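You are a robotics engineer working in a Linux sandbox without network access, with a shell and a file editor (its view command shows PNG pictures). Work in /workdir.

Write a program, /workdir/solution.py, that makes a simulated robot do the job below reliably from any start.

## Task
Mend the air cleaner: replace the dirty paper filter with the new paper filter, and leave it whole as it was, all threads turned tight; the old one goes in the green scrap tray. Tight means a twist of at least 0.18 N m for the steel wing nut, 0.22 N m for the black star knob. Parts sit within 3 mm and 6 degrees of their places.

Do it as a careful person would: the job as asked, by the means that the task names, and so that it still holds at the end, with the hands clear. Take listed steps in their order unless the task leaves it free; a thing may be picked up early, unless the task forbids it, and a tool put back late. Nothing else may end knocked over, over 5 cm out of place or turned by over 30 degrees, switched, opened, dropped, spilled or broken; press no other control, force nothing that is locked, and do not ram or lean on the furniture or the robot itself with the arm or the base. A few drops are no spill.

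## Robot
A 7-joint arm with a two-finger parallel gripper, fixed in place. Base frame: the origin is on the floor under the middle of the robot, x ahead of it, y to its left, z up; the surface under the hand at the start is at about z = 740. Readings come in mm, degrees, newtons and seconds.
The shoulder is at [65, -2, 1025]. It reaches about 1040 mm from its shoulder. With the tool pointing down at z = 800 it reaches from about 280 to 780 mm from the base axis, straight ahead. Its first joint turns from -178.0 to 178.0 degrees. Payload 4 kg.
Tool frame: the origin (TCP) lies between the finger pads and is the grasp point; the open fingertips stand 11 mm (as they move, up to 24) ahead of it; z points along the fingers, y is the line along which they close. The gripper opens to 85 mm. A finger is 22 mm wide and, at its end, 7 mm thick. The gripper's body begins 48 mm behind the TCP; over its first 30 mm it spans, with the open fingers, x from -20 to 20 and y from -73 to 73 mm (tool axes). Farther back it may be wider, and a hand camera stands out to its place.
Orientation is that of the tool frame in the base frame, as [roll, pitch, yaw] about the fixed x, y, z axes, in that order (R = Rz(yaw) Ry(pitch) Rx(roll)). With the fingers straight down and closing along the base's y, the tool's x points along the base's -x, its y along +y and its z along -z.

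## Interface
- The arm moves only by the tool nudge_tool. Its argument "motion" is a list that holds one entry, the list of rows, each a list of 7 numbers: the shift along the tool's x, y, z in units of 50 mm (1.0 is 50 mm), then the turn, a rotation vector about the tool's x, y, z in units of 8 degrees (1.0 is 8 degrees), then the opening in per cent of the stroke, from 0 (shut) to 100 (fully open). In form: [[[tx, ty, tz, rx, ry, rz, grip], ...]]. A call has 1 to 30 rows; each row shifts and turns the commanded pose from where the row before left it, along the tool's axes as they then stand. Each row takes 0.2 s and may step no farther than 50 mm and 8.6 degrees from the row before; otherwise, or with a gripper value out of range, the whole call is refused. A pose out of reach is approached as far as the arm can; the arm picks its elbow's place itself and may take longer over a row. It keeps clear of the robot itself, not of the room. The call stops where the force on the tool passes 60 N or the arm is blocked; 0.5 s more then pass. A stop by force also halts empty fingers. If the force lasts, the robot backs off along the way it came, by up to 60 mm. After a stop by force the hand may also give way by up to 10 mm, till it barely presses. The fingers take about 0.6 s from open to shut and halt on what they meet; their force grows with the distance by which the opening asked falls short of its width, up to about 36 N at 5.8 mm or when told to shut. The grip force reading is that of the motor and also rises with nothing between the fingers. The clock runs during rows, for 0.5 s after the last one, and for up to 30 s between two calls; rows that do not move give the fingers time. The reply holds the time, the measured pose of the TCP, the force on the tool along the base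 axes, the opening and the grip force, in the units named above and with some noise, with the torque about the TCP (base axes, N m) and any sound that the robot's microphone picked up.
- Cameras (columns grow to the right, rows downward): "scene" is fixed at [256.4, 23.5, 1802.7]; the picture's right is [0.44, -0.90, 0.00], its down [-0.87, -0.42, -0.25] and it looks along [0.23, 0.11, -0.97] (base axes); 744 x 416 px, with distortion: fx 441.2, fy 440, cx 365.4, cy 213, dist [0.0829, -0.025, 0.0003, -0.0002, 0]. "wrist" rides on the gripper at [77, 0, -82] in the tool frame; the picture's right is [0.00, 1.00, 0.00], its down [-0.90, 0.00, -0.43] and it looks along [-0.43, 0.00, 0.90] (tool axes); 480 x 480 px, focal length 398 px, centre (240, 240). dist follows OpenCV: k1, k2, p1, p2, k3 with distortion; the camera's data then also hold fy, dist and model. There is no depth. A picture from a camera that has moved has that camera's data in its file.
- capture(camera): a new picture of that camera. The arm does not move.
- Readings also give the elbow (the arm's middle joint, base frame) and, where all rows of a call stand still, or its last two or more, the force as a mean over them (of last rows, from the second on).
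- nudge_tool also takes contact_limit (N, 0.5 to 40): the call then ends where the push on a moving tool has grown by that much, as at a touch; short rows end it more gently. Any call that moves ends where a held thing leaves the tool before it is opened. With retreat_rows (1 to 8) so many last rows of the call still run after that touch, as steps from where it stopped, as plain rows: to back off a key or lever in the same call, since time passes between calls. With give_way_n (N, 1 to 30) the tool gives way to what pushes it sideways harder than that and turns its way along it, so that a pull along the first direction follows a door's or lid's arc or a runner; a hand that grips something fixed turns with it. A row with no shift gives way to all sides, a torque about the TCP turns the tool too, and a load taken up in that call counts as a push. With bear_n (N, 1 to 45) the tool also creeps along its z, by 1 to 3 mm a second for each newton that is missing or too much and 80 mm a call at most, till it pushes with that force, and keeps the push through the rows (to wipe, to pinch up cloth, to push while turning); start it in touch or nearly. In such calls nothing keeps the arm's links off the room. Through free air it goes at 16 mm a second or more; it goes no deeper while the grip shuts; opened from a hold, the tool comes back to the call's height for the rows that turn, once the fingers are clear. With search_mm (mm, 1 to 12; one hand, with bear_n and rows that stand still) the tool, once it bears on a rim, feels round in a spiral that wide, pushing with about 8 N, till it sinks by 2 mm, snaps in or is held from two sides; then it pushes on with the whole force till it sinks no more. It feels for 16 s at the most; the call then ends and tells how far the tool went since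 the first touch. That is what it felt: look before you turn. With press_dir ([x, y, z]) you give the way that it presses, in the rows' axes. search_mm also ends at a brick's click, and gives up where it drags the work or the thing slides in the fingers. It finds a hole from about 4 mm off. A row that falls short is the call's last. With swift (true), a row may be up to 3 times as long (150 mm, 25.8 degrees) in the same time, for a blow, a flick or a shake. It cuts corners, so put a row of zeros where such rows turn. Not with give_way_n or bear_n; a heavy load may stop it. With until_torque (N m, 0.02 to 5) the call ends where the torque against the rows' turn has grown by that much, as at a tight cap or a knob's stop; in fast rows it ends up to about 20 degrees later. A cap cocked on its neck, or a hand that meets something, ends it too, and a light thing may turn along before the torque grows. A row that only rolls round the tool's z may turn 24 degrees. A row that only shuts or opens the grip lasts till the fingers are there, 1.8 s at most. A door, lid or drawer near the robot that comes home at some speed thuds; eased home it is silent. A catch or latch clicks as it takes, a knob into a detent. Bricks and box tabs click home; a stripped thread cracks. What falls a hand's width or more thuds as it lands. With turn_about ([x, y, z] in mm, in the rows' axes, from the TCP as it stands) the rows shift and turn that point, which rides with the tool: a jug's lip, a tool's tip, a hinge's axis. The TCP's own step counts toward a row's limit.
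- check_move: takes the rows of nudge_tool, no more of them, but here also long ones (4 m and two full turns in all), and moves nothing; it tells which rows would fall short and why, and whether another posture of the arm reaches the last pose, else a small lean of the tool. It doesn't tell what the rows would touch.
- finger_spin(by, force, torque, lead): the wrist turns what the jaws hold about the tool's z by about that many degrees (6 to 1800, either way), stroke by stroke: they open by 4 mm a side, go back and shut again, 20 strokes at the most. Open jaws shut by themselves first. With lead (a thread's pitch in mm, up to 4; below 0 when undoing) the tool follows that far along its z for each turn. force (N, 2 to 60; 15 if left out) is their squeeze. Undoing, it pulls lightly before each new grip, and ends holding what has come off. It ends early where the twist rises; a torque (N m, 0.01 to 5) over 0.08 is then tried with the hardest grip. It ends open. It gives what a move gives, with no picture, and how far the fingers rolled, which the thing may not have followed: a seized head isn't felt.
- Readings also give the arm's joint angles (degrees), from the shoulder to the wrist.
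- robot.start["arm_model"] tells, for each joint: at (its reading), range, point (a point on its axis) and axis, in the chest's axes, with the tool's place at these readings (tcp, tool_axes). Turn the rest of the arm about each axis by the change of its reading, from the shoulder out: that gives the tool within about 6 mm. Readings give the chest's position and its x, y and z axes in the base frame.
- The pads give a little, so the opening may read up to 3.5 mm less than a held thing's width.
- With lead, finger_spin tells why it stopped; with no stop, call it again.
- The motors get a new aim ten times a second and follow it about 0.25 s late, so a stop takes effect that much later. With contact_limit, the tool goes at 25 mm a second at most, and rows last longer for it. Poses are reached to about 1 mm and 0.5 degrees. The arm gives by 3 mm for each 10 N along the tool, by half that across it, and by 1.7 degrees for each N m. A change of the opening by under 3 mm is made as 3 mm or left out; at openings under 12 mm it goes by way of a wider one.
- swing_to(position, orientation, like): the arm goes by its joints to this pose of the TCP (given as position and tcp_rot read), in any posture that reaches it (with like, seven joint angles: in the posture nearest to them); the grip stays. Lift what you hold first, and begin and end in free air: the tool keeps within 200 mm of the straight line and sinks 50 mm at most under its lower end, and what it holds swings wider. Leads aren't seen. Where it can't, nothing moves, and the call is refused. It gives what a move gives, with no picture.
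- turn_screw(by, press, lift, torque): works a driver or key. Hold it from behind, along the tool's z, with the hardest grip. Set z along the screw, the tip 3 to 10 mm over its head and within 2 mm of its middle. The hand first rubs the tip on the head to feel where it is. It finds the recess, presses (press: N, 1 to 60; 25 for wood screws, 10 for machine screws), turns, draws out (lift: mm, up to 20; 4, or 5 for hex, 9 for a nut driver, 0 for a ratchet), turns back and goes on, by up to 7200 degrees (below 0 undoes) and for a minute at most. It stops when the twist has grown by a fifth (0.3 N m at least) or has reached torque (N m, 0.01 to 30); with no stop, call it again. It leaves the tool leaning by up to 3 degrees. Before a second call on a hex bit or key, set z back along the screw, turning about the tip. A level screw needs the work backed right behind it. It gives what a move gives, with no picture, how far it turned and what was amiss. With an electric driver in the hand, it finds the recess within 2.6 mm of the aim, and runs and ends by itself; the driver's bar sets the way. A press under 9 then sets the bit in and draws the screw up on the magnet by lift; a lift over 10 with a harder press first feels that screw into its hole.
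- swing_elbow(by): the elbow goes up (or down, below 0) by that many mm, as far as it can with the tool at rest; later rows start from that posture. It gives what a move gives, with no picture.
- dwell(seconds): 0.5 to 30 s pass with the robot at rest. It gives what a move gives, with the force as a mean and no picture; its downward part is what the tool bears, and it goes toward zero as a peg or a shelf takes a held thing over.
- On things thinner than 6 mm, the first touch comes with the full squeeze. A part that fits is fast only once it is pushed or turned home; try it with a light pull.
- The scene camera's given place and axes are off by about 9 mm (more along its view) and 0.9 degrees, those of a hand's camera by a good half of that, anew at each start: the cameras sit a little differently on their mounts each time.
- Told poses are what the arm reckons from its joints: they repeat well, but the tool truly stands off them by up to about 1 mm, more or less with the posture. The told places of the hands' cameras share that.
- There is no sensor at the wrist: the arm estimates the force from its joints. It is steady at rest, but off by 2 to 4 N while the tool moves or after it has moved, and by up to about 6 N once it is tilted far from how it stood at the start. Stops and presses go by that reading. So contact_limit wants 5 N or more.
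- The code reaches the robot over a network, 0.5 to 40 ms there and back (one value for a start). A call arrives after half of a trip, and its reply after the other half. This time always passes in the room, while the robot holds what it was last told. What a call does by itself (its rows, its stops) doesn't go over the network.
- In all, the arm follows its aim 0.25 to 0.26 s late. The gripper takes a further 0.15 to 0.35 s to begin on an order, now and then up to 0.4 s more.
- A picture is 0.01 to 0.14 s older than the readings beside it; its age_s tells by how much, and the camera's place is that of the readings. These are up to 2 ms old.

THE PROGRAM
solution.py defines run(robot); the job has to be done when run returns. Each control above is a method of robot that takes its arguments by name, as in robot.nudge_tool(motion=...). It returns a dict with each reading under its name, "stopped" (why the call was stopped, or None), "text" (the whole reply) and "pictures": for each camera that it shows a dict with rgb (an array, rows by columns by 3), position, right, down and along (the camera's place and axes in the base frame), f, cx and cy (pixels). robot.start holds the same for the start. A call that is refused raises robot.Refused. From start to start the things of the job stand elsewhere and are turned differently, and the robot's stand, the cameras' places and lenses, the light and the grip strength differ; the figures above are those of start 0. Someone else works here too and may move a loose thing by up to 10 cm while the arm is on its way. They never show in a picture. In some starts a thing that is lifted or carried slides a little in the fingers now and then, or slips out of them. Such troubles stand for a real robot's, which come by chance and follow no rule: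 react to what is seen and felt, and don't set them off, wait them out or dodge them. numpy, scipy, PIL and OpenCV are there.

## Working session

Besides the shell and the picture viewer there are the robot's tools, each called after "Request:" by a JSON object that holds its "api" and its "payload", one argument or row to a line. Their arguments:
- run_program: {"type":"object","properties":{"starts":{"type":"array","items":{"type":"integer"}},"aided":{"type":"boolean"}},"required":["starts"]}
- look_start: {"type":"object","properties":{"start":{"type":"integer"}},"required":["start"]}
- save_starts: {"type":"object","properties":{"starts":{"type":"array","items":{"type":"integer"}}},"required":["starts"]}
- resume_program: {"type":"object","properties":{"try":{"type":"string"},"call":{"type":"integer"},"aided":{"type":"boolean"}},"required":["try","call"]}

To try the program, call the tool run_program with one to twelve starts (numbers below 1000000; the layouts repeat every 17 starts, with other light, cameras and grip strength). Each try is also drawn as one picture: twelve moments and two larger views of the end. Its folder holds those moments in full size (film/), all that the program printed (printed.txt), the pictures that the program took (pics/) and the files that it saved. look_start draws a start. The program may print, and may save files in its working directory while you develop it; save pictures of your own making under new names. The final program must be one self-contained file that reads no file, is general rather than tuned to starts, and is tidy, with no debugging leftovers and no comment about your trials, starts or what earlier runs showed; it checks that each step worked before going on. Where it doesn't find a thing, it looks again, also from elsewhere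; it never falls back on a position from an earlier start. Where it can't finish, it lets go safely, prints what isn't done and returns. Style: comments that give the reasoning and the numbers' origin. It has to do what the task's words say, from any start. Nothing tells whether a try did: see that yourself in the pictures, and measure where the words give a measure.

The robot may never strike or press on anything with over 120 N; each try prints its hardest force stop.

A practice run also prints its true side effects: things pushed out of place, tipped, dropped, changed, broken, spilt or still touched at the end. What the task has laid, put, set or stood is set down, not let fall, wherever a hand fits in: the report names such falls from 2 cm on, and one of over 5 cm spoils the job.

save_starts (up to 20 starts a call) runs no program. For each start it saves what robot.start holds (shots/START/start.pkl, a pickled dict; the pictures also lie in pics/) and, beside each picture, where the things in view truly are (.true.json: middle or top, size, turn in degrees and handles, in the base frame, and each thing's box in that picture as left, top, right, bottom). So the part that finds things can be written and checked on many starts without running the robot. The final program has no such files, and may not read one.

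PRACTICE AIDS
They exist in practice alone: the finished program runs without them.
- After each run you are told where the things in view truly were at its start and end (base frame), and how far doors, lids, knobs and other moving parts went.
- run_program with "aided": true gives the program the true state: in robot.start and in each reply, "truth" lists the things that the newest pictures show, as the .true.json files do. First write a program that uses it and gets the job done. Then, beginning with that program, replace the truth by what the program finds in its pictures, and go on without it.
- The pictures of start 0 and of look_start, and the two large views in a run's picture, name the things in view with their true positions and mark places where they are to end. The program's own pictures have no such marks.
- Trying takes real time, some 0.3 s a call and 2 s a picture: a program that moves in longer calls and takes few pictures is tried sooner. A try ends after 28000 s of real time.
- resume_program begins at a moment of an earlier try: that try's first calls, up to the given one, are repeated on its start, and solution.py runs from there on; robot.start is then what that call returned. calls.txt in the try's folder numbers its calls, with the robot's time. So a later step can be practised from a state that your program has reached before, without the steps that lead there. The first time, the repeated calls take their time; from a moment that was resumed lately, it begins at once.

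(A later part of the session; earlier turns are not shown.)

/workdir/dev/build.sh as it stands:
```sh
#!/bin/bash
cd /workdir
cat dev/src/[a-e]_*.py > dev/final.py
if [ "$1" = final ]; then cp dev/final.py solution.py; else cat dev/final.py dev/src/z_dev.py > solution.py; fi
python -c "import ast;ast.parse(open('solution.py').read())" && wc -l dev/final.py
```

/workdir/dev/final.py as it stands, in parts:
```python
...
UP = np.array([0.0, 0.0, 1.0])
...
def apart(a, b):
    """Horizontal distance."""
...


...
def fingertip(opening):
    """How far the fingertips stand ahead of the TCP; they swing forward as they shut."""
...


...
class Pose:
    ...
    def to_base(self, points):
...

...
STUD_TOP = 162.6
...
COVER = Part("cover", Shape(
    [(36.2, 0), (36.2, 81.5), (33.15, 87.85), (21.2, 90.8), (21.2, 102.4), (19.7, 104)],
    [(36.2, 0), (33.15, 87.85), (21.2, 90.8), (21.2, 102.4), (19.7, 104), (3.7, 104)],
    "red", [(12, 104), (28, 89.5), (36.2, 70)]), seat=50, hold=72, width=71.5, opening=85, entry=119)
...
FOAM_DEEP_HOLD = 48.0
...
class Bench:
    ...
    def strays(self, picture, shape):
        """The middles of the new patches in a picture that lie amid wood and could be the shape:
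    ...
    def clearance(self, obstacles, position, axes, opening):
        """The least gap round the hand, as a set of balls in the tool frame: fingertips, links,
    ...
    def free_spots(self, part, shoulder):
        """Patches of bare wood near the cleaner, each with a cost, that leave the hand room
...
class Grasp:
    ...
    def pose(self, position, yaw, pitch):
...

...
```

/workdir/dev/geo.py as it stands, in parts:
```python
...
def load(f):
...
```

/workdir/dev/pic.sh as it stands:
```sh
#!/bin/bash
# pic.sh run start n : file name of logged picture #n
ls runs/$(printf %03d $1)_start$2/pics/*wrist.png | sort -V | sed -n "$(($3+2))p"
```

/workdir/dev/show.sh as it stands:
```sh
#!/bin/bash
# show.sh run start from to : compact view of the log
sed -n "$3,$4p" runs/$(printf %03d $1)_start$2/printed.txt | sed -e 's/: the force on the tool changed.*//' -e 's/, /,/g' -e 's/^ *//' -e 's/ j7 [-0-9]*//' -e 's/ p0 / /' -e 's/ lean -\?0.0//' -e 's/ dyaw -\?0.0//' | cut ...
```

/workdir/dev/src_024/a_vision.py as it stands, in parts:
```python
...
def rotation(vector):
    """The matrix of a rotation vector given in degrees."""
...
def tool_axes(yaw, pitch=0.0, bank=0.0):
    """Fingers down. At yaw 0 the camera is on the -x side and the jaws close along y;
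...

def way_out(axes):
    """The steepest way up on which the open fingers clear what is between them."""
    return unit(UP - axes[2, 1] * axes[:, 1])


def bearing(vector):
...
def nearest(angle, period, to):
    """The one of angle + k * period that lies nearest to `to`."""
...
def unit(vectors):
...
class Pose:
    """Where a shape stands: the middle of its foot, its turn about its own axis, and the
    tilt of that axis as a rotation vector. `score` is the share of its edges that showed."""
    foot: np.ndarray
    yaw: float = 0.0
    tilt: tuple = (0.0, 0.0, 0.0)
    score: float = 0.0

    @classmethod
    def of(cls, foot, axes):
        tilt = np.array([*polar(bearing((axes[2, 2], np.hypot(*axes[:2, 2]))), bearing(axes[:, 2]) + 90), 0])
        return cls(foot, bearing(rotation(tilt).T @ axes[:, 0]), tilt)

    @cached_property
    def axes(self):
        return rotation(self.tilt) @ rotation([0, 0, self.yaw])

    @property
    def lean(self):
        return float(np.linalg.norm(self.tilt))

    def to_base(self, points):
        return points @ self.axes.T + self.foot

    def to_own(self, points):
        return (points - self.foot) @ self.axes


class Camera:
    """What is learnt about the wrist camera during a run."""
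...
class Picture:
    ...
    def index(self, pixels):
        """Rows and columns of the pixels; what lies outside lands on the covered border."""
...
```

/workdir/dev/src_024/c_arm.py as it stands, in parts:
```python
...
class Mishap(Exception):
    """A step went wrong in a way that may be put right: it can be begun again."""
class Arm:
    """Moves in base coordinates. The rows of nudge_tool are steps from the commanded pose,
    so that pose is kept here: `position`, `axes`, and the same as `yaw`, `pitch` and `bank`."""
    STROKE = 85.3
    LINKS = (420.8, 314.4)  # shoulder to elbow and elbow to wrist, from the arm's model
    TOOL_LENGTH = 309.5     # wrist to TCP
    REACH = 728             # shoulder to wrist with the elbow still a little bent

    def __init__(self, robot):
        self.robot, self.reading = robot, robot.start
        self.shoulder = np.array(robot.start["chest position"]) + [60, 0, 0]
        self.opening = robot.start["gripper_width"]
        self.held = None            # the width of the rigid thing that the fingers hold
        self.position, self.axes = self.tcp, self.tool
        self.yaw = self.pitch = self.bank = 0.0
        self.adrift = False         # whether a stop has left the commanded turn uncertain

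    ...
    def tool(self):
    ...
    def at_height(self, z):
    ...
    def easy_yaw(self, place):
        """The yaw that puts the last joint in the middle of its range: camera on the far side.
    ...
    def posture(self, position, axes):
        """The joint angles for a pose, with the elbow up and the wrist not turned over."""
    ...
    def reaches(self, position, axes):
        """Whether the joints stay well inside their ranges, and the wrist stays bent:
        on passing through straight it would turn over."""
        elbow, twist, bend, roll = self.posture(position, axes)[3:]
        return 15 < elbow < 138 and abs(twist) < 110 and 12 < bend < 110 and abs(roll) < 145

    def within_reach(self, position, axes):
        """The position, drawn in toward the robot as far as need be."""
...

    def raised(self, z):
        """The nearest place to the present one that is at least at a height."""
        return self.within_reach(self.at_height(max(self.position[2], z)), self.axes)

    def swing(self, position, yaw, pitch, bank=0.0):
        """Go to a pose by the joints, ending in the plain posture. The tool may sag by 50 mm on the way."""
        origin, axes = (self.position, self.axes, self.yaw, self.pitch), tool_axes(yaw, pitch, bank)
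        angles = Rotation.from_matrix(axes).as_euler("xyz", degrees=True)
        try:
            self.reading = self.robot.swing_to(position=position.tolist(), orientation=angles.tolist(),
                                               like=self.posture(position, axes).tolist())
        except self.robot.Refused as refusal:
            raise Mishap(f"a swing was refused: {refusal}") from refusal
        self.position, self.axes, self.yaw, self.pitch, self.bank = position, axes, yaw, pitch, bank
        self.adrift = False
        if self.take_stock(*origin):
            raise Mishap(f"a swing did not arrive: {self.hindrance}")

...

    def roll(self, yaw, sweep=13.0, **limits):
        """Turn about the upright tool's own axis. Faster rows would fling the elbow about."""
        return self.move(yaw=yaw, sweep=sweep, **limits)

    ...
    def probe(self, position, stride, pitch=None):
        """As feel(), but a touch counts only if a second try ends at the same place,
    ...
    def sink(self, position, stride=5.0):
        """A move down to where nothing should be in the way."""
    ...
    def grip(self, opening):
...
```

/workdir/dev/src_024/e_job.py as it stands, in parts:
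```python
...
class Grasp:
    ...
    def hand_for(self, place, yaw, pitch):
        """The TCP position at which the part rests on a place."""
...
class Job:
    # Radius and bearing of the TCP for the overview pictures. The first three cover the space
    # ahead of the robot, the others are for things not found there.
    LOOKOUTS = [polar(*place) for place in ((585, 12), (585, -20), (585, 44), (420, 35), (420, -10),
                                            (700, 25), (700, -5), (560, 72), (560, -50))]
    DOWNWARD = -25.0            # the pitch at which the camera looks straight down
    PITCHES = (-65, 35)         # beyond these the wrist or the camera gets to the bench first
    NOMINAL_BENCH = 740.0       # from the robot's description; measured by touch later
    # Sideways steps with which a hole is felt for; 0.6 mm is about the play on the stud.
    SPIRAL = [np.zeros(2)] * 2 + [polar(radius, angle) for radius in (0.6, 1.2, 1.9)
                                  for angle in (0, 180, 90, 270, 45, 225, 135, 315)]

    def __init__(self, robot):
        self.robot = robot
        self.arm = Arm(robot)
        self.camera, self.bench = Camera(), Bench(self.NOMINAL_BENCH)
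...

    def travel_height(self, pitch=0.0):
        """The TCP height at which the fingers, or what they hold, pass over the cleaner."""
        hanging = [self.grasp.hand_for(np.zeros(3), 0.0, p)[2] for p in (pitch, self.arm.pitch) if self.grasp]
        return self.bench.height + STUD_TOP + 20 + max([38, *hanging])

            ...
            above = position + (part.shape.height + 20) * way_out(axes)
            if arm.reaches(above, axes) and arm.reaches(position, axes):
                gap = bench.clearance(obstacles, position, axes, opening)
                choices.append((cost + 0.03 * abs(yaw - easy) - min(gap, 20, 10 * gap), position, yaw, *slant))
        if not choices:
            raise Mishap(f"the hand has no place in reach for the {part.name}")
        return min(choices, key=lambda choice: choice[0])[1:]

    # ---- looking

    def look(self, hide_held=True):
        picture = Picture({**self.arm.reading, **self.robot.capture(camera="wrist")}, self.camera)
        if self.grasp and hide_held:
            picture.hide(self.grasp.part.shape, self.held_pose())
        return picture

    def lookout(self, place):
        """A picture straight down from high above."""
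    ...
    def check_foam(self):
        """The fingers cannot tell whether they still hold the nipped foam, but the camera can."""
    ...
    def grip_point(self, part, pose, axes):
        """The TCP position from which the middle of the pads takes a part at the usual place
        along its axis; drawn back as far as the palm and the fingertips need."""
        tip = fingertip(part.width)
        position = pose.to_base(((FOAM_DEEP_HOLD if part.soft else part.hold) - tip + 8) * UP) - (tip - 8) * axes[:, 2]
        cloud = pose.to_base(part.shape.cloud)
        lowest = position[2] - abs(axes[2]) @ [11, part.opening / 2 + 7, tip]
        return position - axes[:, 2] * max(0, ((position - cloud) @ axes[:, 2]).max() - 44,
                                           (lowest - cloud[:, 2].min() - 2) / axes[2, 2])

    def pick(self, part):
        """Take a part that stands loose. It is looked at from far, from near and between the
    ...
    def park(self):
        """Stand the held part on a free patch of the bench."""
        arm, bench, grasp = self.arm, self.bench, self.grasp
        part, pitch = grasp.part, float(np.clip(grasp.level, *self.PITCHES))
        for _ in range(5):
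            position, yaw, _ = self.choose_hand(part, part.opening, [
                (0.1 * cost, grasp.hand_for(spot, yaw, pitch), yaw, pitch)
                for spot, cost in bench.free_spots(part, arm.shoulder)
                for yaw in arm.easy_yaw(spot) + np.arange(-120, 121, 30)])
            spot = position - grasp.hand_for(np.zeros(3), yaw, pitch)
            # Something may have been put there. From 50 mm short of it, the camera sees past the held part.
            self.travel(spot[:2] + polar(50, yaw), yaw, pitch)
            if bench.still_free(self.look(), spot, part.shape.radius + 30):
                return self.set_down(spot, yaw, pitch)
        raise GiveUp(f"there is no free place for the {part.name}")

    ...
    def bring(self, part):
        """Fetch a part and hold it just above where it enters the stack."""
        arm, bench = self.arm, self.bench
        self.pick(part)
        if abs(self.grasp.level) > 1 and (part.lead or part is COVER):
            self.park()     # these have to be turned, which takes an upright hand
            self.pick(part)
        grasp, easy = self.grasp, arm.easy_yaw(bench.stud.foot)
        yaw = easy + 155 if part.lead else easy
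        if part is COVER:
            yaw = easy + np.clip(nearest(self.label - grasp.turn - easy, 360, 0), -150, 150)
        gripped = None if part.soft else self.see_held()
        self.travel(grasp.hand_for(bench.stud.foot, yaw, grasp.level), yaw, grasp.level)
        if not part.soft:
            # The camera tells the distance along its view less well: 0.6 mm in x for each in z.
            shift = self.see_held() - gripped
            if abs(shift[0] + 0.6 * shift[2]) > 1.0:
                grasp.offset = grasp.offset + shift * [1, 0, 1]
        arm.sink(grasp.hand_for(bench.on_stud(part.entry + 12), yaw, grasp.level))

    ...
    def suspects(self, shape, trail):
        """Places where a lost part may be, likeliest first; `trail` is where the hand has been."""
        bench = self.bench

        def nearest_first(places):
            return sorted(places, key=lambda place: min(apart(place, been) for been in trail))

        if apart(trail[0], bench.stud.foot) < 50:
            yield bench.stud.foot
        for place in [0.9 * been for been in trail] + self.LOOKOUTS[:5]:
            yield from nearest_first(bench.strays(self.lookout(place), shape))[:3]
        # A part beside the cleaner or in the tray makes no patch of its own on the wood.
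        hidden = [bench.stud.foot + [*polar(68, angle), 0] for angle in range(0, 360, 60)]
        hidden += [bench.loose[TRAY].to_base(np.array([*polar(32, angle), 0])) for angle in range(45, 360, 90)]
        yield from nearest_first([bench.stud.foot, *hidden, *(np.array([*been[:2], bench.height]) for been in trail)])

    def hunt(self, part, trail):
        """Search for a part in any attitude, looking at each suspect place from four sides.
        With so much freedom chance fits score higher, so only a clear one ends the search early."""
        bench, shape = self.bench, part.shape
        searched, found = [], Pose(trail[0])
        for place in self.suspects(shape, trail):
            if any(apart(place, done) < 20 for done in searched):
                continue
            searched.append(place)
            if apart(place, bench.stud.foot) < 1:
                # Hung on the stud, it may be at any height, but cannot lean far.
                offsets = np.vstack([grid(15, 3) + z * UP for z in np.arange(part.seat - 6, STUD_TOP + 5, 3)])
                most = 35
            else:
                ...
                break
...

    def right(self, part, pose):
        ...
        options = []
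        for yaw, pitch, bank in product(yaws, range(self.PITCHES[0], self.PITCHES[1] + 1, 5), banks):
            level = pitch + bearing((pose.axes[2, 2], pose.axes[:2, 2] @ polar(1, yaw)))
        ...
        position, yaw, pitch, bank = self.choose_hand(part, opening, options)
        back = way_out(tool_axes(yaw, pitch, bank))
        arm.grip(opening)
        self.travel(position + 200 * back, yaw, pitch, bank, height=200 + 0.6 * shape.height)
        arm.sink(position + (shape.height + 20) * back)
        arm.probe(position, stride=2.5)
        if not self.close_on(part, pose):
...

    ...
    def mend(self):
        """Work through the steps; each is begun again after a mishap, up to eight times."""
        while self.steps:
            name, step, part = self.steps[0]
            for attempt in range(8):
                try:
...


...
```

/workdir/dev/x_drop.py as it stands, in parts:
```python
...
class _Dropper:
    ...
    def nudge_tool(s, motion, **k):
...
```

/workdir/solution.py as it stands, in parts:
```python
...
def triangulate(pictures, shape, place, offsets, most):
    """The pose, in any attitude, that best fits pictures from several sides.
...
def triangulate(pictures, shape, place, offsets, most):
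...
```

```bash
cd /workdir && python - <<'E'
import pickle,glob
s=pickle.load(open(sorted(glob.glob('shots/*/start.pkl'))[0],'rb'))
for j in s['arm_model']['joints'] if 'joints' in s['arm_model'] else s['arm_model'].items(): print(j)
E
python - <<'E'
import re
p='/workdir/dev/src/c_arm.py'; s=open(p).read()
a=s.index('    def swing(self'); b=s.index('    def roll(self')
new='''    def swing(self, position, *angles):
        """Go to a pose by the joints, ending in the plain posture. The tool may sag by 50 mm on the way."""
        origin, axes = (self.position, self.axes, self.angles), tool_axes(*angles)
        orientation = Rotation.from_matrix(axes).as_euler("xyz", degrees=True)
        try:
            self.reading = self.robot.swing_to(position=position.tolist(), orientation=orientation.tolist(),
                                               like=self.posture(position, axes).tolist())
        except self.robot.Refused as refusal:
            raise Mishap(f"a swing was refused: {refusal}") from refusal
        self.position, self.axes, self.angles, self.adrift = position, axes, angles, False
        if self.take_stock(*origin):
            raise Mishap(f"a swing did not arrive: {self.hindrance}")

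    def settle(self):
        """Each roll takes the elbow a little to the side, and in the end a joint would reach its
        stop. And a degree of error in the commanded turn would send a long move 5 mm astray.
        So raise the elbow again, and make the pose exact by a swing to where the tool already is."""
        if abs(self.reading["joint angles"][2]) > 35:
            self.reading, self.adrift = self.robot.swing_elbow(by=400), True
        if self.adrift and self.reaches(self.position, self.axes):
            self.swing(self.position, *self.angles)

    def row(self, position, angles):
        """The row that steps to a pose. The robot rounds rows to 0.1 mm and 0.01 degrees;
        doing so here lets the next row make up for it."""
        shift = np.round(self.axes.T @ (position - self.position), 1)
        turn = Rotation.from_matrix(self.axes.T @ tool_axes(*angles)).as_rotvec(degrees=True)
        if abs(turn[2]) > 8.5:      # only a pure roll may be that long
            shift[:], turn[:2] = 0, 0
        elif np.linalg.norm(turn) > 8.5:
            turn = 8.5 * unit(turn)
        turn = np.round(turn, 2)
        self.position, self.axes, self.angles = self.position + self.axes @ shift, self.axes @ rotation(turn), angles
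        return [*(shift / 50).tolist(), *(turn / 8).tolist(), 100 * self.opening / self.STROKE]

    def follow(self, poses, **limits):
        """Go through up to 30 poses (position and angles), one row each. Gives the reason of a stop."""
        origin = self.position, self.axes, self.angles
        try:
            self.reading = self.robot.nudge_tool(motion=[[self.row(pose[:3], pose[3:]) for pose in poses]], **limits)
        except self.robot.Refused as refusal:
            self.position, self.axes, self.angles = origin
            raise Mishap(f"a move was refused: {refusal}") from refusal
        return self.take_stock(*origin)

    def take_stock(self, position, axes, angles):
        """See what came of a move that began at the given pose. After a stop the commanded pose
        lies on the rows' line, as far as the tool got, or, as the reply tells, at the measured pose."""
        if self.hindrance:
            on_line = "row's line" in self.hindrance
            line = unit(self.position - position)
            self.position = position + line * ((self.tcp - position) @ line) if on_line else self.tcp
            if not on_line or not np.allclose(axes, self.axes, atol=2e-3):
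                yaw, *slant = tool_angles(self.tool)
                slant = np.where(np.isclose(angles[1:], self.angles[1:]), self.angles[1:], slant)
                self.angles = (nearest(yaw, 360, (angles[0] + self.yaw) / 2), *slant)
                self.axes, self.adrift = self.tool, True
        if self.held and (self.width < self.held - 6 or "left the tool" in self.hindrance):
            raise Mishap("it slipped from the fingers")
        return self.hindrance

    def move(self, position=None, yaw=None, pitch=None, bank=None, stride=40.0, sweep=8.0, **limits):
        """A straight move, in rows of at most `stride` mm and `sweep` degrees (0.2 s each); what is
        not given stays. False if the arm was stopped. The nipped foam is held so lightly that it
        is often reported as having left the tool; such stops are passed over."""
        goal = np.hstack([now if wanted is None else wanted
                          for now, wanted in zip((self.position, *self.angles), (position, yaw, pitch, bank))])
        for _ in range(20):
            here = np.array([*self.position, *self.angles])
            way = goal - here
            count = int(np.ceil(max(np.linalg.norm(way[:3]) / stride, np.linalg.norm(way[3:]) / sweep, 0.5)))
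            stopped = self.follow(here + way * np.arange(1, count + 1)[:30, None] / count, **limits)
            if not stopped and count <= 30:
                return True
            if stopped and "left the tool" not in stopped:
                break
        return False

    def go(self, *pose, **options):
        """A move through free air, which has to arrive."""
        if not self.move(*pose, **options):
            raise Mishap(f"a move did not arrive: {self.hindrance}")

'''
s=s[:a]+new+s[b:]
s=s.replace('''so that pose is kept here: `position`, `axes`, and the same as `yaw`, `pitch` and `bank`."""''','''so that pose is kept here: `position`, `axes`, and the same as `angles` (yaw, pitch, bank)."""''')
s=s.replace('''        self.position, self.axes = self.tcp, self.tool
        self.yaw = self.pitch = self.bank = 0.0
''','''        self.position, self.axes, self.angles = self.tcp, self.tool, tool_angles(self.tool)
''')
s=s.replace('''    @property
    def true_yaw(self):
        return nearest(bearing(self.tool[:, 1]) - 90, 360, self.yaw)
''','''    @property
    def yaw(self):
        return self.angles[0]

    @property
    def pitch(self):
        return self.angles[1]

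    @property
    def true_yaw(self):
        return nearest(tool_angles(self.tool)[0], 360, self.yaw)
''')
s=s.replace("return 15 < elbow < 138 and abs(twist) < 110 and 12 < bend < 110 and abs(roll) < 145","return 15 < elbow < 138 and abs(twist) < 100 and 15 < bend < 110 and abs(roll) < 145")
open(p,'w').write(s)

p='/workdir/dev/src/a_vision.py'; s=open(p).read()
s=s.replace('''def way_out(axes):''','''def tool_angles(axes):
    """The reverse of tool_axes."""
    yaw, bank, nod = Rotation.from_matrix(axes * [-1, 1, -1]).as_euler("ZXY", degrees=True)
    return yaw, -nod, bank


def way_out(axes):''')
open(p,'w').write(s)
E
grep -n "arm.bank\|arm.swing\|\.bank" dev/src/*.py
```

```text
('at', [65.13, 4.68, -1.15, 82.05, 0.06, 93.29, 113.79])
('range', [[-175.0, 175.0], [-126.0, 126.0], [-175.0, 175.0], [2.0, 145.0], [-175.0, 175.0], [-117.0, 117.0], [-175.0, 175.0]])
('point', [[60.0, 0.0, -128.4], [64.9, -2.3, 0.0], [77.9, 10.6, 209.7], [79.3, 28.8, 419.4], [157.2, 221.8, 431.3], [199.6, 318.7, 437.3], [199.3, 318.8, 269.9]])
('axis', [[0.0, 0.0, 1.0], [-0.9072, 0.4206, 0.0], [-0.0343, -0.074, -0.9967], [-0.9155, 0.4023, 0.0016], [-0.4017, -0.914, -0.0571], [-0.9155, 0.4024, 0.0006], [0.0007, 0.0, 1.0]])
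('slides', [False, False, False, False, False, False, False])
('tcp', [199.2, 318.8, 127.8])
('tool_axes', [[-1.0, -0.0011, 0.0007], [-0.0011, 1.0, 0.0], [-0.0007, 0.0, -1.0]])
dev/src/e_job.py:55:        slant, a straight move could turn the wrist over, so the arm swings, with room to sag."""
dev/src/e_job.py:57:        steep = bool(max(abs(pitch), abs(arm.pitch)) > 33 or bank or arm.bank)
dev/src/e_job.py:65:            arm.swing(position, yaw, pitch, bank)
dev/src/e_job.py:131:        arm.swing(start, arm.easy_yaw(start), 0.0)
dev/src/e_job.py:574:        if arm.bank:
dev/src/z_dev.py:63:    _say('. %s y%.1f p%.0f%s' % (x['position'], arm.yaw, arm.pitch, ' b%d' % arm.bank if arm.bank else ''), 'e', _f(arm.tcp - arm.position), '%.1f' % e[2], 'F', x['contact_force'], 'Tz', x['wrist_torque'][2], 'w', x['gripper_width'], x['gripper_force'], 'j7 %.0f' % x['joint angles'][6], _heldtruth(arm),
```

```bash
cd /workdir && python - <<'E'
def sub(path, pairs):
    s=open(path).read()
    for a,b in pairs:
        assert s.count(a)==1,(s.count(a),a)
        s=s.replace(a,b)
    open(path,'w').write(s)
sub('dev/src/c_arm.py',[
('''    def raised(self, z):
        """The nearest place to the present one that is at least at a height."""
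        return self.within_reach(self.at_height(max(self.position[2], z)), self.axes)
''','''    def above(self, position, axes, z):
        """Where the way out from a position is at least at a height, as far as that is in reach."""
        way = way_out(axes)
        return self.within_reach(position + way * max(z - position[2], 0) / way[2], axes)

    def raised(self, z):
        return self.above(self.position, self.axes, z)

    def passes(self, position, *angles):
        """Whether all poses on the straight way to one are in reach."""
        poses = np.linspace([*self.position, *self.angles], [*position, *angles], 24)[1:-1]
        return all(self.reaches(pose[:3], tool_axes(*pose[3:])) for pose in poses)
'''),
])
s=open('dev/src/e_job.py').read()
a=s.index('    def travel_height(self'); b=s.index('    # ---- looking')
s=s[:a]+'''    def travel_height(self, pitch):
        """The TCP height at which the fingers, or what they hold, pass over the cleaner."""
        hanging = [self.grasp.hand_for(np.zeros(3), 0.0, p)[2] for p in (pitch, 0.0, self.arm.pitch) if self.grasp]
        return self.bench.height + STUD_TOP + 20 + max([38, *hanging])

    def travel(self, place, yaw, pitch=0.0, bank=0.0, height=0.0):
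        """Go up, and then across to a place, at least at the travel height. Where the straight
        way is too much for the wrist, the hand crosses upright and slants only at the end."""
        arm, safe, stride = self.arm, self.travel_height(pitch), 25 if self.grasp else 40
        if arm.position[2] < safe - 1:
            arm.go(arm.raised(safe), stride=25)
            self.check_foam()
        arm.settle()
        position = np.array([*place[:2], max(safe, self.bench.height + height)])
        position = arm.within_reach(position, tool_axes(yaw, pitch, bank))
        if not arm.passes(position, yaw, pitch, bank):
            for stop, turn in ((arm.position, arm.yaw), (position, yaw)):
                arm.go(arm.within_reach(stop, tool_axes(turn)), turn, 0.0, 0.0, stride=stride)
        arm.go(position, yaw, pitch, bank, stride=stride)
        self.check_foam()

    def choose_hand(self, part, opening, options):
        """Of options (cost, position, yaw, pitch and perhaps bank), the one that leaves the hand
        most room for its cost. The last stretch down to the part has to be straight."""
        arm, bench, choices = self.arm, self.bench, []
        obstacles = bench.obstacles(part)
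        for cost, position, yaw, *slant in options:
            easy, axes = arm.easy_yaw(position), tool_axes(yaw, *slant)
            yaw = nearest(yaw, 360, easy)
            way = [arm.above(position, axes, bench.height + self.HIGH),
                   position + (part.shape.height + 20) * way_out(axes), position]
            if abs(yaw - easy) < 160 and all(arm.reaches(point, axes) for point in way):
                gap = bench.clearance(obstacles, position, axes, opening)
                choices.append((cost + 0.03 * abs(yaw - easy) - min(gap, 20, 10 * gap), position, yaw, *slant))
        if not choices:
            raise Mishap(f"the hand has no place in reach for the {part.name}")
        return min(choices, key=lambda choice: choice[0])[1:]

'''+s[b:]
open('dev/src/e_job.py','w').write(s)
sub('dev/src/e_job.py',[
('''    PITCHES = (-65, 35)         # beyond these the wrist or the camera gets to the bench first
''','''    PITCHES = (-78, 35)         # beyond these the wrist or the camera gets to the bench first
    HIGH = 265                  # the TCP height at which even the held cover passes over the stud
'''),
("arm.swing(start, arm.easy_yaw(start), 0.0)","arm.swing(start, arm.easy_yaw(start), 0.0, 0.0)"),
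('''        """The TCP position from which the middle of the pads takes a part at the usual place
        along its axis; drawn back as far as the palm and the fingertips need."""
        tip = fingertip(part.width)
        position = pose.to_base(((FOAM_DEEP_HOLD if part.soft else part.hold) - tip + 8) * UP) - (tip - 8) * axes[:, 2]
        cloud = pose.to_base(part.shape.cloud)
        lowest = position[2] - abs(axes[2]) @ [11, part.opening / 2 + 7, tip]
''','''        """The TCP position from which the middle of the pads, 8 mm behind the tips, takes a part at
        the usual place along its axis, or at its widest if it is upside down; drawn back as far as
        the palm and the fingertips need."""
        tip, shape = fingertip(part.width), part.shape
        along = (FOAM_DEEP_HOLD if part.soft else part.hold) - tip + 8
        if pose.lean > 120:
            radii, heights = shape.profile.T
            tip, along = fingertip(2 * radii.max()), heights[radii == radii.max()].mean()
        position, cloud = pose.to_base(along * UP) - (tip - 8) * axes[:, 2], pose.to_base(shape.cloud)
        lowest = position[2] - abs(axes[2]) @ [11, part.opening / 2 + 7, tip]
'''),
('''        """Stand the held part on a free patch of the bench."""
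        arm, bench, grasp = self.arm, self.bench, self.grasp
        part, pitch = grasp.part, float(np.clip(grasp.level, *self.PITCHES))
        for _ in range(5):
            position, yaw, _ = self.choose_hand(part, part.opening, [
                (0.1 * cost, grasp.hand_for(spot, yaw, pitch), yaw, pitch)
                for spot, cost in bench.free_spots(part, arm.shoulder)
''','''        """Stand the held part on a free patch of the bench, as nearly upright as the hand allows."""
        arm, bench, grasp, part = self.arm, self.bench, self.grasp, self.grasp.part
        pitches = np.unique(np.clip(grasp.level, self.PITCHES[0] + np.array([0, 8, 16]), self.PITCHES[1]))
        for _ in range(5):
            position, yaw, pitch = self.choose_hand(part, part.opening, [
                (0.1 * cost + 2 * abs(pitch - grasp.level), grasp.hand_for(spot, yaw, pitch), yaw, pitch)
                for (spot, cost), pitch in product(bench.free_spots(part, arm.shoulder), pitches)
'''),
('''        if abs(self.grasp.level) > 1 and (part.lead or part is COVER):
            self.park()     # these have to be turned, which takes an upright hand
            self.pick(part)
''','''        # Over the stud the hand can slant only outward, and to turn a part it has to be upright.
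        if self.grasp.level > 1 or self.grasp.level < -1 and (part.lead or part is COVER):
            self.park()
            self.pick(part)
'''),
('''        if arm.bank:
            arm.probe(arm.position + 60 * way_out(arm.axes), stride=4.0)
        arm.probe(arm.raised(bench.height + 255), stride=4.0)
''','''        arm.probe(arm.raised(bench.height + self.HIGH), stride=4.0)
'''),
('''        back = way_out(tool_axes(yaw, pitch, bank))
        arm.grip(opening)
        self.travel(position + 200 * back, yaw, pitch, bank, height=200 + 0.6 * shape.height)
        arm.sink(position + (shape.height + 20) * back)
''','''        axes = tool_axes(yaw, pitch, bank)
        arm.grip(opening)
        self.travel(arm.above(position, axes, bench.height + self.HIGH), yaw, pitch, bank, height=self.HIGH)
        arm.sink(position + (shape.height + 20) * way_out(axes))
'''),
("range(self.PITCHES[0], self.PITCHES[1] + 1, 5), banks)","range(self.PITCHES[1], self.PITCHES[0], -5), banks)"),
('''        yield from nearest_first([bench.stud.foot, *hidden, *(np.array([*been[:2], bench.height]) for been in trail)])
''','''        yield from nearest_first([bench.stud.foot, *hidden, *(np.array([*been[:2], bench.height]) for been in trail)])
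        for place in self.LOOKOUTS[5:]:
            yield from nearest_first(bench.strays(self.lookout(place), shape))[:3]
'''),
('''            if any(apart(place, done) < 20 for done in searched):
                continue
''','''            if any(apart(place, done) < 20 for done in searched) or apart(place, self.arm.shoulder) < 200:
                continue
'''),
("up to eight times","up to twelve times"),("for attempt in range(8)","for attempt in range(12)"),
])
sub('dev/src/z_dev.py',[("' b%d' % arm.bank if arm.bank else ''","' b%d' % arm.angles[2] if arm.angles[2] else ''")])
E
grep -n "travel_height\|arm.go(.*stride\|arm.go(.*, .*, .*, " dev/src/e_job.py | cut -c1-160; dev/build.sh
```

```text
49:    def travel_height(self, pitch):
57:        arm, safe, stride = self.arm, self.travel_height(pitch), 25 if self.grasp else 40
59:            arm.go(arm.raised(safe), stride=25)
66:                arm.go(arm.within_reach(stop, tool_axes(turn)), turn, 0.0, 0.0, stride=stride)
67:        arm.go(position, yaw, pitch, bank, stride=stride)
234:        arm.go(arm.at_height(place[2]), stride=25)
332:        arm.go(arm.at_height(place[2] + part.shape.height + 45), stride=15)
1652 dev/final.py
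```

```bash
cd /workdir && dev/build.sh && cat dev/x_drop.py >> solution.py && sed -i 's/printf "%03d" \$1/printf "%03d" $((10#$1))/; s/printf %03d \$1/printf %03d $((10#$1))/' dev/show.sh dev/pic.sh && cat dev/show.sh && cat > dev/ev.sh <<'E'
#!/bin/bash
# events of an injector run
r=$1; shift
for s in "$@"; do echo "=== $s"; grep -nE "DROP|went wrong|triangulate.* S 0\.[5-9]|Stopped|mended|Error" runs/${r}_start$s/printed.txt | sed -E 's/ +/ /g; s/, /,/g; s/at \[[^]]*\] -> \[[^]]*\] //; s/went wrong//; s/Not done.*//' | cut -c1-150; done
E
chmod +x dev/ev.sh
```

```text
1652 dev/final.py
#!/bin/bash
# show.sh run start from to : compact view of the log
sed -n "$3,$4p" runs/$(printf %03d $((10#$1)))_start$2/printed.txt | sed -e 's/: the force on the tool changed.*//' -e 's/, /,/g' -e 's/^ *//' -e 's/ j7 [-0-9]*//' -e 's/ p0 / /' -e 's/ lean -\?0.0//' -e 's/ dyaw -\?0.0//' | cut -c1-200
```

Request:
{"api": "run_program", "payload": {
  "starts": [1,3,4,6,8,10,11,13,14,15,16,0],
  "aided": true
}}

```text
start 1: the program ran to its end; ended at 1812 s after 1013 calls; force stops 0; side effects: none; picture: runs/026_start1/film.png
truly, at the start (base frame, mm): new paper filter middle [771.0, 94.0, 768.0], turned -157.0 degrees; red filter cover middle [650.0, 110.0, 842.0], turned -90.0 degrees; black star knob middle [650.0, 110.0, 904.0], turned -90.0 degrees; scrap top [606.0, -51.0, 744.0], turned -91.0 degrees
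truly, at the end (base frame, mm): red filter cover middle [651.0, 109.0, 842.0], turned -90.0 degrees; black star knob middle [650.0, 110.0, 904.0], turned 36.0 degrees; dirty paper filter middle [608.0, -52.0, 772.0], turned -103.0 degrees; scrap top [607.0, -52.0, 744.0], turned -90.0 degrees; green scrap tray middle [607.0, -52.0, 757.0], turned -90.0 degrees
5, 2.5] Tz 0.1 w 45.6 0.1 j7 -1  n5 
  > locate scrap tray t=1810
    #197 find TRAY [607.9, -52.1, 739.5] yaw 91.8 dtool [0.13, -0.09, -0.0] dyaw 0.0 S 1.00 T [607.0, -52.0] z740.0 y-90.0 t0
  > locate dirty filter t=1810
    #198 find DIRTY [608.6, -52.8, 743.5] yaw 9.5 dtool [0.11, 0.07, -0.0] dyaw 0.0 S 0.94 T [608.0, -52.0] z744.0 y-103.0 t0
. [571.5, 121.5, 1139.6] y-166.6 p-25 e [-0.7, -0.1, 0.1] -0.1 F [1.7, -0.2, 0.5] Tz 0.07 w 45.6 0.0 j7 -2  n7 
The air cleaner is mended.
                                                                                                                                                                                                                                                                                                                                                                                                                                                                                                                                                                                                                                                                                                                                                                                                                                                                                                                                                                                                                                                                                                                                                                                                                                                                                                                                                                                                                                                                                                                                                                                                         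                                                                                                                                                                                                                                                                                                                                                                                                                                                                       
END 1812.5

start 3: the program ran to its end; ended at 2462 s after 1231 calls; force stops 0; side effects: none; picture: runs/026_start3/film.png
truly, at the start (base frame, mm): new paper filter middle [540.0, 297.0, 768.0], turned -77.0 degrees; red filter cover middle [550.0, 160.0, 842.0], turned -90.0 degrees; black star knob middle [550.0, 160.0, 904.0], turned -90.0 degrees; scrap top [521.0, -166.0, 744.0], turned -63.0 degrees; yellow fuse middle [519.0, -357.0, 762.0], turned -90.0 degrees; green scrap tray middle [521.0, -166.0, 757.0], turned -63.0 degrees; yellow fuse middle [519.0, -399.0, 762.0], turned -90.0 degrees; blue fuse middle [581.0, -357.0, 762.0], turned -90.0 degrees; blue fuse middle [519.0, -441.0, 762.0], turned -90.0 degrees; green fuse middle [581.0, -399.0, 762.0], turned -90.0 degrees; red fuse middle [519.0, -483.0, 762.0], turned -90.0 degrees; orange fuse middle [581.0, -441.0, 762.0], turned -90.0 degrees; brown relay middle [647.0, -360.0, 765.0], turned -90.0 degrees
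truly, at the end (base frame, mm): red filter cover middle [550.0, 161.0, 842.0], turned -89.0 degrees; black star knob middle [550.0, 160.0, 904.0], turned -79.0 degrees; dirty paper filter middle [522.0, -164.0, 772.0], turned -125.0 degrees; scrap top [521.0, -166.0, 744.0], turned -63.0 degrees; air cleaner leaflet middle [827.0, 129.0, 873.0], turned -74.0 degrees
Tz -0.06 w 45.6 0.1 j7 2  n9 
  > locate scrap tray t=2459
    #298 find TRAY [521.4, -166.4, 739.8] yaw 116.7 dtool [1.4, 1.03, -0.0] dyaw -0.0 S 1.00 T [521.0, -166.0] z740.0 y-63.0 t0
  > locate dirty filter t=2459
    #299 find DIRTY [521.2, -163.1, 743.8] yaw 322.3 dtool [-0.06, -0.37, 0.0] dyaw -0.0 S 0.82 T [522.0, -164.0] z744.0 y-125.0 t0
. [572.6, 123.4, 1140.6] y-166.6 p-25 e [0.3, 1.8, 0.8] -0.3 F [0.2, -0.9, -2.3] Tz 0.09 w 45.6 0.1 j7 -3  n9 
The air cleaner is mended.
                                                                                                                                                                                                                                                                                                                                                                                                                                                                                                                                                                                                                                                                                                                                                                                                                                                                                                                                                                                                                                                                                                                                                                                                                                                                                                                                                                                                                                                                                                                                                                                                   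                                                                                                                                                                                                                                                                                                                                                                                                                                                                             
END 2461.9

start 4: the program ran to its end; ended at 1552 s after 998 calls; force stops 0; side effects: none; picture: runs/026_start4/film.png
truly, at the start (base frame, mm): new paper filter middle [603.0, 317.0, 768.0], turned -6.0 degrees; red filter cover middle [700.0, 160.0, 842.0], turned -90.0 degrees; black star knob middle [700.0, 160.0, 904.0], turned -90.0 degrees; scrap top [592.0, 6.0, 744.0], turned -116.0 degrees; green scrap tray middle [592.0, 6.0, 757.0], turned -116.0 degrees
truly, at the end (base frame, mm): new paper filter middle [701.0, 160.0, 818.0], turned -24.0 degrees; yellow foam sleeve middle [700.0, 160.0, 820.0], turned -77.0 degrees; grey filter retainer middle [955.0, 18.0, 746.0], turned 118.0 degrees; red filter cover middle [440.0, 150.0, 792.0], turned -82.0 degrees; steel wing nut middle [500.0, 310.0, 748.0], turned -57.0 degrees; black star knob middle [551.0, 232.0, 755.0], turned -155.0 degrees; dirty paper filter middle [591.0, 8.0, 772.0], turned -104.0 degrees; air cleaner leaflet middle [1007.0, 276.0, 873.0], turned -72.0 degrees; green scrap tray middle [592.0, 6.0, 757.0], turned -116.0 degrees
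] y-179.9 p-32 e [-0.2, 0.6, -0.2] -0.0 F [-3.5, 1.2, 1.3] Tz -0.19 w 45.7 0.0 j7 -3  n1 
  . [910.1, 15.9, 1005.3] y-179.9 p-32 e [-0.2, 0.3, 1.0] -0.0 F [-0.7, 0.3, -1.6] Tz -0.14 w 45.7 0.1 j7 -3  n12 co=6.0 
  . [909.7, 15.7, 1003.8] y-179.9 p-32 e [-0.6, 0.1, -0.5] -0.0 F [-1.6, 0.0, 2.2] Tz -0.18 w 85.0 0.1 j7 -3  n1 
Stopped: it went wrong too often. Not done: fit the retainer; fit the wing nut; fit the cover; fit the star knob; see that the dirty filter is still in the tray.
                                                                                                                                                                                                                                                                                                                                                                                                                                                                                                                                                                                                                                                                                                                                                                                                                                                                                                                                                                                                                                                                                                                                                                                                                                                                                                                                                                                                                                                                                                                                                                                                                                                                                                                                                                                                                                                                                                                                                                                        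                                                                                        
END 1552.2

start 6: the program ran to its end; ended at 1892 s after 1041 calls; force stops 0; side effects: none; picture: runs/026_start6/film.png
truly, at the start (base frame, mm): new paper filter middle [682.0, 404.0, 768.0], turned -65.0 degrees; red filter cover middle [600.0, 210.0, 842.0], turned -90.0 degrees; black star knob middle [600.0, 210.0, 904.0], turned -90.0 degrees; scrap top [509.0, 1.0, 744.0], turned -78.0 degrees
truly, at the end (base frame, mm): red filter cover middle [600.0, 209.0, 842.0], turned -91.0 degrees; black star knob middle [600.0, 210.0, 904.0], turned 102.0 degrees; dirty paper filter middle [509.0, 2.0, 772.0], turned -77.0 degrees; green scrap tray middle [509.0, 1.0, 757.0], turned -78.0 degrees
, -1.0, 1.3] Tz -0.09 w 46.1 0.0 j7 -0  n6 
  > locate scrap tray t=1890
    #219 find TRAY [508.7, 0.4, 740.1] yaw 101.7 dtool [-0.11, 0.21, -0.0] dyaw -0.0 S 1.00 T [509.0, 1.0] z740.0 y-78.0 t0
  > locate dirty filter t=1890
    #220 find DIRTY [508.7, 1.2, 744.1] yaw 0.2 dtool [-0.01, -0.07, 0.0] dyaw -0.0 S 0.92 T [509.0, 2.0] z744.0 y-77.0 t0
. [572.5, 121.7, 1140.3] y-166.6 p-25 e [0.2, 0.1, 0.2] -0.1 F [0.1, -2.4, 0.5] Tz 0.06 w 46.1 0.0 j7 -2  n6 
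The air cleaner is mended.
                                                                                                                                                                                                                                                                                                                                                                                                                                                                                                                                                                                                                                                                                                                                                                                                                                                                                                                                                                                                                                                                                                                                                                                                                                                                                                                                                                                                                                                                                                                                                                                                                                                                                                                                                                                                                                                                                                                                                                                                                                                                                
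END 1892.3

start 8: the program ran to its end; ended at 1421 s after 793 calls; force stops 0; side effects: none; picture: runs/026_start8/film.png
truly, at the start (base frame, mm): new paper filter middle [419.0, 166.0, 768.0], turned 119.0 degrees; red filter cover middle [550.0, 110.0, 842.0], turned -90.0 degrees; black star knob middle [550.0, 110.0, 904.0], turned -90.0 degrees; scrap top [476.0, -75.0, 744.0], turned -57.0 degrees
truly, at the end (base frame, mm): red filter cover middle [550.0, 111.0, 842.0], turned -91.0 degrees; black star knob middle [550.0, 110.0, 904.0], turned 33.0 degrees; dirty paper filter middle [477.0, -73.0, 772.0], turned -113.0 degrees; air cleaner leaflet middle [854.0, 84.0, 873.0], turned -71.0 degrees; green scrap tray middle [476.0, -75.0, 757.0], turned -57.0 degrees
-0.02 w 45.6 0.0 j7 -0  n5 
  > locate scrap tray t=1418
    #148 find TRAY [476.1, -72.9, 739.5] yaw 123.7 dtool [-0.04, -0.34, -0.0] dyaw 0.0 S 0.98 T [476.0, -75.0] z740.0 y-57.0 t0
  > locate dirty filter t=1418
    #149 find DIRTY [476.7, -72.1, 743.5] yaw 337.4 dtool [-0.28, -0.27, -0.0] dyaw -0.0 S 0.74 T [477.0, -73.0] z744.0 y-113.0 t0
. [572.0, 121.5, 1138.7] y-166.7 p-25 e [-0.2, -0.1, -0.8] 0.3 F [-1.8, 1.0, -1.0] Tz -0.06 w 45.6 0.0 j7 -2  n8 
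The air cleaner is mended.
                                                                                                                                                                                                                                                                                                                                                                                                                                                                                                                                                                                                                                                                                                                                                                                                                                                                                                                                                                                                                                                                                                                                                                                                                                                                                                                                                                                                                                                                                                                                                                                                                                                                                                                                                                                                                                                                                                                                                                                                                                                                                
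END 1420.8

start 10: the program ran to its end; ended at 745 s after 364 calls; force stops 0; side effects: ac knob on the floor; picture: runs/026_start10/film.png
truly, at the start (base frame, mm): new paper filter middle [793.0, 211.0, 768.0], turned 3.0 degrees; red filter cover middle [650.0, 210.0, 842.0], turned -90.0 degrees; black star knob middle [650.0, 210.0, 904.0], turned -90.0 degrees; scrap top [723.0, 41.0, 744.0], turned -96.0 degrees
truly, at the end (base frame, mm): new paper filter middle [793.0, 211.0, 768.0], turned 3.0 degrees; red filter cover middle [650.0, 210.0, 842.0], turned -90.0 degrees; scrap top [723.0, 41.0, 744.0], turned -96.0 degrees; blue fuse middle [681.0, -307.0, 762.0], turned -90.0 degrees; yellow fuse middle [619.0, -307.0, 762.0], turned -90.0 degrees; brown relay middle [747.0, -310.0, 765.0], turned -90.0 degrees; green fuse middle [681.0, -349.0, 762.0], turned -90.0 degrees; yellow fuse middle [619.0, -349.0, 762.0], turned -90.0 degrees; orange fuse middle [681.0, -391.0, 762.0], turned -90.0 degrees; grey relay middle [747.0, -370.0, 765.0], turned -90.0 degrees; blue fuse middle [619.0, -391.0, 762.0], turned -90.0 degrees; wooden fuse holder middle [685.0, -370.0, 749.0], turned -90.0 degrees; green fuse middle [681.0, -433.0, 762.0], turned -90.0 degrees; red fuse middle [619.0, -433.0, 762.0], turned -90.0 degrees; grey relay middle [747.0, -430.0, 765.0], turned -90.0 degrees; green scrap tray middle [723.0, 41.0, 757.0], turned -96.0 degrees
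w 85.1 0.0 j7 -86  n12 co=6.0 
  . [655.7, -245.7, 1004.3] y-273.1 p-32 e [-0.2, -0.4, -0.3] 0.1 F [-0.6, -0.2, 0.5] Tz 0.06 w 85.1 0.1 j7 -86  n1 
Stopped: the star knob is lost. Not done: take off the star knob; take off the cover; take off the wing nut; take off the retainer; take off the foam sleeve; scrap the dirty filter; fit the new filter; fit the foam sleeve; fit the retainer; fit the wing nut; fit the cover; fit the star knob; see that the dirty filter is still in the tray.
                                                                                                                                                                                                                                                                                                                                                                                                                                                                                                                                                                                                                                                                                                                                                                                                                                                                                                                                                                                                                                                                                                                                                                                                                                                                                                                                                                                                                                                                                                                                                                                                                                                                                                                                                                                                                                                                                                                                                                                       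                                                                                         
END 745.4

start 11: the program ran to its end; ended at 1790 s after 941 calls; force stops 0; side effects: none; picture: runs/026_start11/film.png
truly, at the start (base frame, mm): new paper filter middle [490.0, 168.0, 768.0], turned -141.0 degrees; red filter cover middle [650.0, 160.0, 842.0], turned -90.0 degrees; black star knob middle [650.0, 160.0, 904.0], turned -90.0 degrees; scrap top [565.0, -101.0, 744.0], turned -57.0 degrees
truly, at the end (base frame, mm): yellow foam sleeve middle [649.0, 159.0, 820.0], turned -90.0 degrees; grey filter retainer middle [651.0, 160.0, 852.0], turned -47.0 degrees; red filter cover middle [344.0, 484.0, 776.0], turned -135.0 degrees; steel wing nut middle [650.0, 160.0, 867.0], turned 52.0 degrees; black star knob middle [541.0, 59.0, 750.0], turned -113.0 degrees; dirty paper filter middle [565.0, -100.0, 772.0], turned -118.0 degrees; blue fuse middle [620.0, -441.0, 762.0], turned -90.0 degrees; orange fuse middle [682.0, -441.0, 762.0], turned -90.0 degrees; yellow fuse middle [620.0, -399.0, 762.0], turned -90.0 degrees; green fuse middle [682.0, -399.0, 762.0], turned -90.0 degrees; red fuse middle [620.0, -483.0, 762.0], turned -90.0 degrees; green fuse middle [682.0, -483.0, 762.0], turned -91.0 degrees; yellow fuse middle [622.0, -357.0, 762.0], turned -88.0 degrees; blue fuse middle [683.0, -357.0, 762.0], turned -90.0 degrees; grey relay middle [748.0, -421.0, 765.0], turned -90.0 degrees; wooden fuse holder middle [687.0, -420.0, 749.0], turned -91.0 degrees
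.3 0.1 j7 -76  n1 
  . [654.1, -431.2, 984.4] y-285.2 p-32 e [0.1, 0.4, -0.0] 0.1 F [-0.6, -2.1, 2.9] Tz 0.34 w 84.3 0.1 j7 -76  n1 
  . [648.3, -428.6, 1003.0] y-285.2 p-32 e [0.1, 0.5, -0.2] 0.2 F [0.5, -1.9, 0.2] Tz 0.25 w 84.3 0.0 j7 -76  n5 co=6.0 
  . [648.3, -428.8, 1003.1] y-285.2 p-32 e [0.1, 0.3, -0.1] 0.1 F [0.5, -1.7, 0.5] Tz 0.25 w 84.3 0.0 j7 -76  n1 
Stopped: the cover is lost. Not done: fit the cover; fit the star knob; see that the dirty filter is still in the tray.
                                                                                                                                                                                                                                                                                                                                                                                                                                                                                                                                                                                                                                                                                                                                                                                                                                                                                                                                                                                                                                                                                                                                                                                                                                                                                                                                                                                                                                                                                                                                                                                                                                                                                                                                                                                                                                                                                                                                                                                        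                                                                                        
END 1790.3

start 13: the program ran to its end; ended at 2416 s after 1106 calls; force stops 0; side effects: none; picture: runs/026_start13/film.png
truly, at the start (base frame, mm): new paper filter middle [475.0, 248.0, 768.0], turned 72.0 degrees; red filter cover middle [550.0, 110.0, 842.0], turned -90.0 degrees; black star knob middle [550.0, 110.0, 904.0], turned -90.0 degrees; scrap top [555.0, -81.0, 744.0], turned -80.0 degrees
truly, at the end (base frame, mm): red filter cover middle [550.0, 110.0, 842.0], turned -91.0 degrees; black star knob middle [550.0, 110.0, 904.0], turned 28.0 degrees; dirty paper filter middle [556.0, -78.0, 772.0], turned -112.0 degrees; green scrap tray middle [555.0, -81.0, 757.0], turned -80.0 degrees
Tz -0.01 w 46.0 0.0 j7 -1  n5 
  > locate scrap tray t=2414
    #192 find TRAY [555.4, -79.6, 739.9] yaw 100.3 dtool [1.56, -0.04, -0.0] dyaw -0.1 S 1.00 T [555.0, -81.0] z740.0 y-80.0 t0
  > locate dirty filter t=2414
    #193 find DIRTY [555.7, -77.1, 743.9] yaw 338.3 dtool [-0.01, 0.13, -0.0] dyaw -0.0 S 0.85 T [556.0, -78.0] z744.0 y-112.0 t0
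. [571.7, 121.6, 1140.5] y-166.6 p-25 e [-0.5, -0.0, 0.6] 0.0 F [0.7, -1.2, -2.8] Tz 0.13 w 46.0 0.1 j7 -3  n7 
The air cleaner is mended.
                                                                                                                                                                                                                                                                                                                                                                                                                                                                                                                                                                                                                                                                                                                                                                                                                                                                                                                                                                                                                                                                                                                                                                                                                                                                                                                                                                                                                                                                                                                                                                                                                                                                                                                                                                                                                                                                                                                                                                                                                                                                                
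END 2415.7

start 14: the program ran to its end; ended at 1642 s after 826 calls; force stops 0; side effects: none; picture: runs/026_start14/film.png
truly, at the start (base frame, mm): new paper filter middle [521.0, 342.0, 768.0], turned -122.0 degrees; red filter cover middle [550.0, 210.0, 842.0], turned -90.0 degrees; black star knob middle [550.0, 210.0, 904.0], turned -90.0 degrees; scrap top [578.0, -118.0, 744.0], turned -80.0 degrees; green scrap tray middle [578.0, -118.0, 757.0], turned -80.0 degrees; yellow fuse middle [519.0, -307.0, 762.0], turned -90.0 degrees; blue fuse middle [581.0, -307.0, 762.0], turned -90.0 degrees; yellow fuse middle [519.0, -349.0, 762.0], turned -90.0 degrees; green fuse middle [581.0, -349.0, 762.0], turned -90.0 degrees; brown relay middle [647.0, -310.0, 765.0], turned -90.0 degrees; blue fuse middle [519.0, -391.0, 762.0], turned -90.0 degrees; orange fuse middle [581.0, -391.0, 762.0], turned -90.0 degrees; wooden fuse holder middle [585.0, -370.0, 749.0], turned -90.0 degrees; grey relay middle [647.0, -370.0, 765.0], turned -90.0 degrees
truly, at the end (base frame, mm): new paper filter middle [580.0, -116.0, 772.0], turned 166.0 degrees; yellow foam sleeve middle [440.0, -22.0, 766.0], turned -134.0 degrees; grey filter retainer middle [400.0, 350.0, 746.0], turned -67.0 degrees; red filter cover middle [393.0, 182.0, 792.0], turned -79.0 degrees; steel wing nut middle [572.0, 71.0, 748.0], turned -87.0 degrees; black star knob middle [510.0, 70.0, 750.0], turned -172.0 degrees; dirty paper filter middle [423.0, 459.0, 765.0], turned -128.0 degrees; grey relay middle [647.0, -430.0, 765.0], turned -90.0 degrees; green fuse middle [581.0, -433.0, 762.0], turned -90.0 degrees; orange fuse middle [581.0, -391.0, 762.0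], turned -90.0 degrees; red fuse middle [519.0, -433.0, 762.0], turned -90.0 degrees; grey relay middle [647.0, -370.0, 765.0], turned -90.0 degrees; blue fuse middle [519.0, -391.0, 762.0], turned -90.0 degrees; green fuse middle [581.0, -349.0, 762.0], turned -90.0 degrees; wooden fuse holder middle [585.0, -370.0, 749.0], turned -90.0 degrees; yellow fuse middle [519.0, -349.0, 762.0], turned -90.0 degrees
, -0.3, -0.4] Tz -0.01 w 84.7 0.0 j7 -78  n1 
  . [608.0, -476.5, 1004.7] y-290.7 p-32 e [0.1, -0.5, -0.3] 0.1 F [-2.4, -1.0, -0.3] Tz 0.09 w 84.7 0.0 j7 -76  n9 co=6.0 
  . [608.1, -476.3, 1004.6] y-290.7 p-32 e [0.2, -0.3, -0.4] 0.1 F [-2.6, -1.0, -0.5] Tz 0.1 w 84.7 0.1 j7 -76  n1 
Stopped: the new filter is lost. Not done: fit the new filter; fit the foam sleeve; fit the retainer; fit the wing nut; fit the cover; fit the star knob; see that the dirty filter is still in the tray.
                                                                                                                                                                                                                                                                                                                                                                                                                                                                                                                                                                                                                                                                                                                                                                                                                                                                                                                                                                                                                                                                                                                                                                                                                                                                                                                                                                                                                                                                                                                                                          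                                                                                                                                                                                                                                                                                                                                                                                                                                                                                                                      
END 1642.3

start 15: the program ran to its end; ended at 2188 s after 1275 calls; force stops 0; side effects: none; picture: runs/026_start15/film.png
truly, at the start (base frame, mm): new paper filter middle [448.0, 150.0, 768.0], turned 39.0 degrees; red filter cover middle [600.0, 110.0, 842.0], turned -90.0 degrees; black star knob middle [600.0, 110.0, 904.0], turned -90.0 degrees; scrap top [567.0, -201.0, 744.0], turned -100.0 degrees
truly, at the end (base frame, mm): new paper filter middle [600.0, 110.0, 818.0], turned 34.0 degrees; yellow foam sleeve middle [601.0, 110.0, 820.0], turned -98.0 degrees; grey filter retainer middle [447.0, 367.0, 746.0], turned -34.0 degrees; red filter cover middle [450.0, -21.0, 792.0], turned -104.0 degrees; steel wing nut middle [515.0, 357.0, 748.0], turned -142.0 degrees; black star knob middle [539.0, 256.0, 755.0], turned -154.0 degrees; dirty paper filter middle [569.0, -199.0, 772.0], turned -124.0 degrees; scrap top [567.0, -201.0, 744.0], turned -100.0 degrees
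.7] y-131.7 p-25 e [-0.0, -0.3, 0.2] -0.0 F [0.4, 0.1, -1.4] Tz -0.02 w 46.4 0.0 j7 0  n1 
  . [387.6, 366.9, 1139.8] y-131.7 p-25 e [-0.0, -0.3, 0.3] -0.0 F [0.3, 0.1, -1.3] Tz -0.02 w 46.4 0.1 j7 0  n1 co=6.0 
  . [387.6, 366.8, 1139.8] y-131.7 p-25 e [-0.0, -0.4, 0.3] -0.0 F [0.3, 0.1, -1.3] Tz -0.02 w 85.1 0.1 j7 0  n1 
Stopped: it went wrong too often. Not done: fit the retainer; fit the wing nut; fit the cover; fit the star knob; see that the dirty filter is still in the tray.
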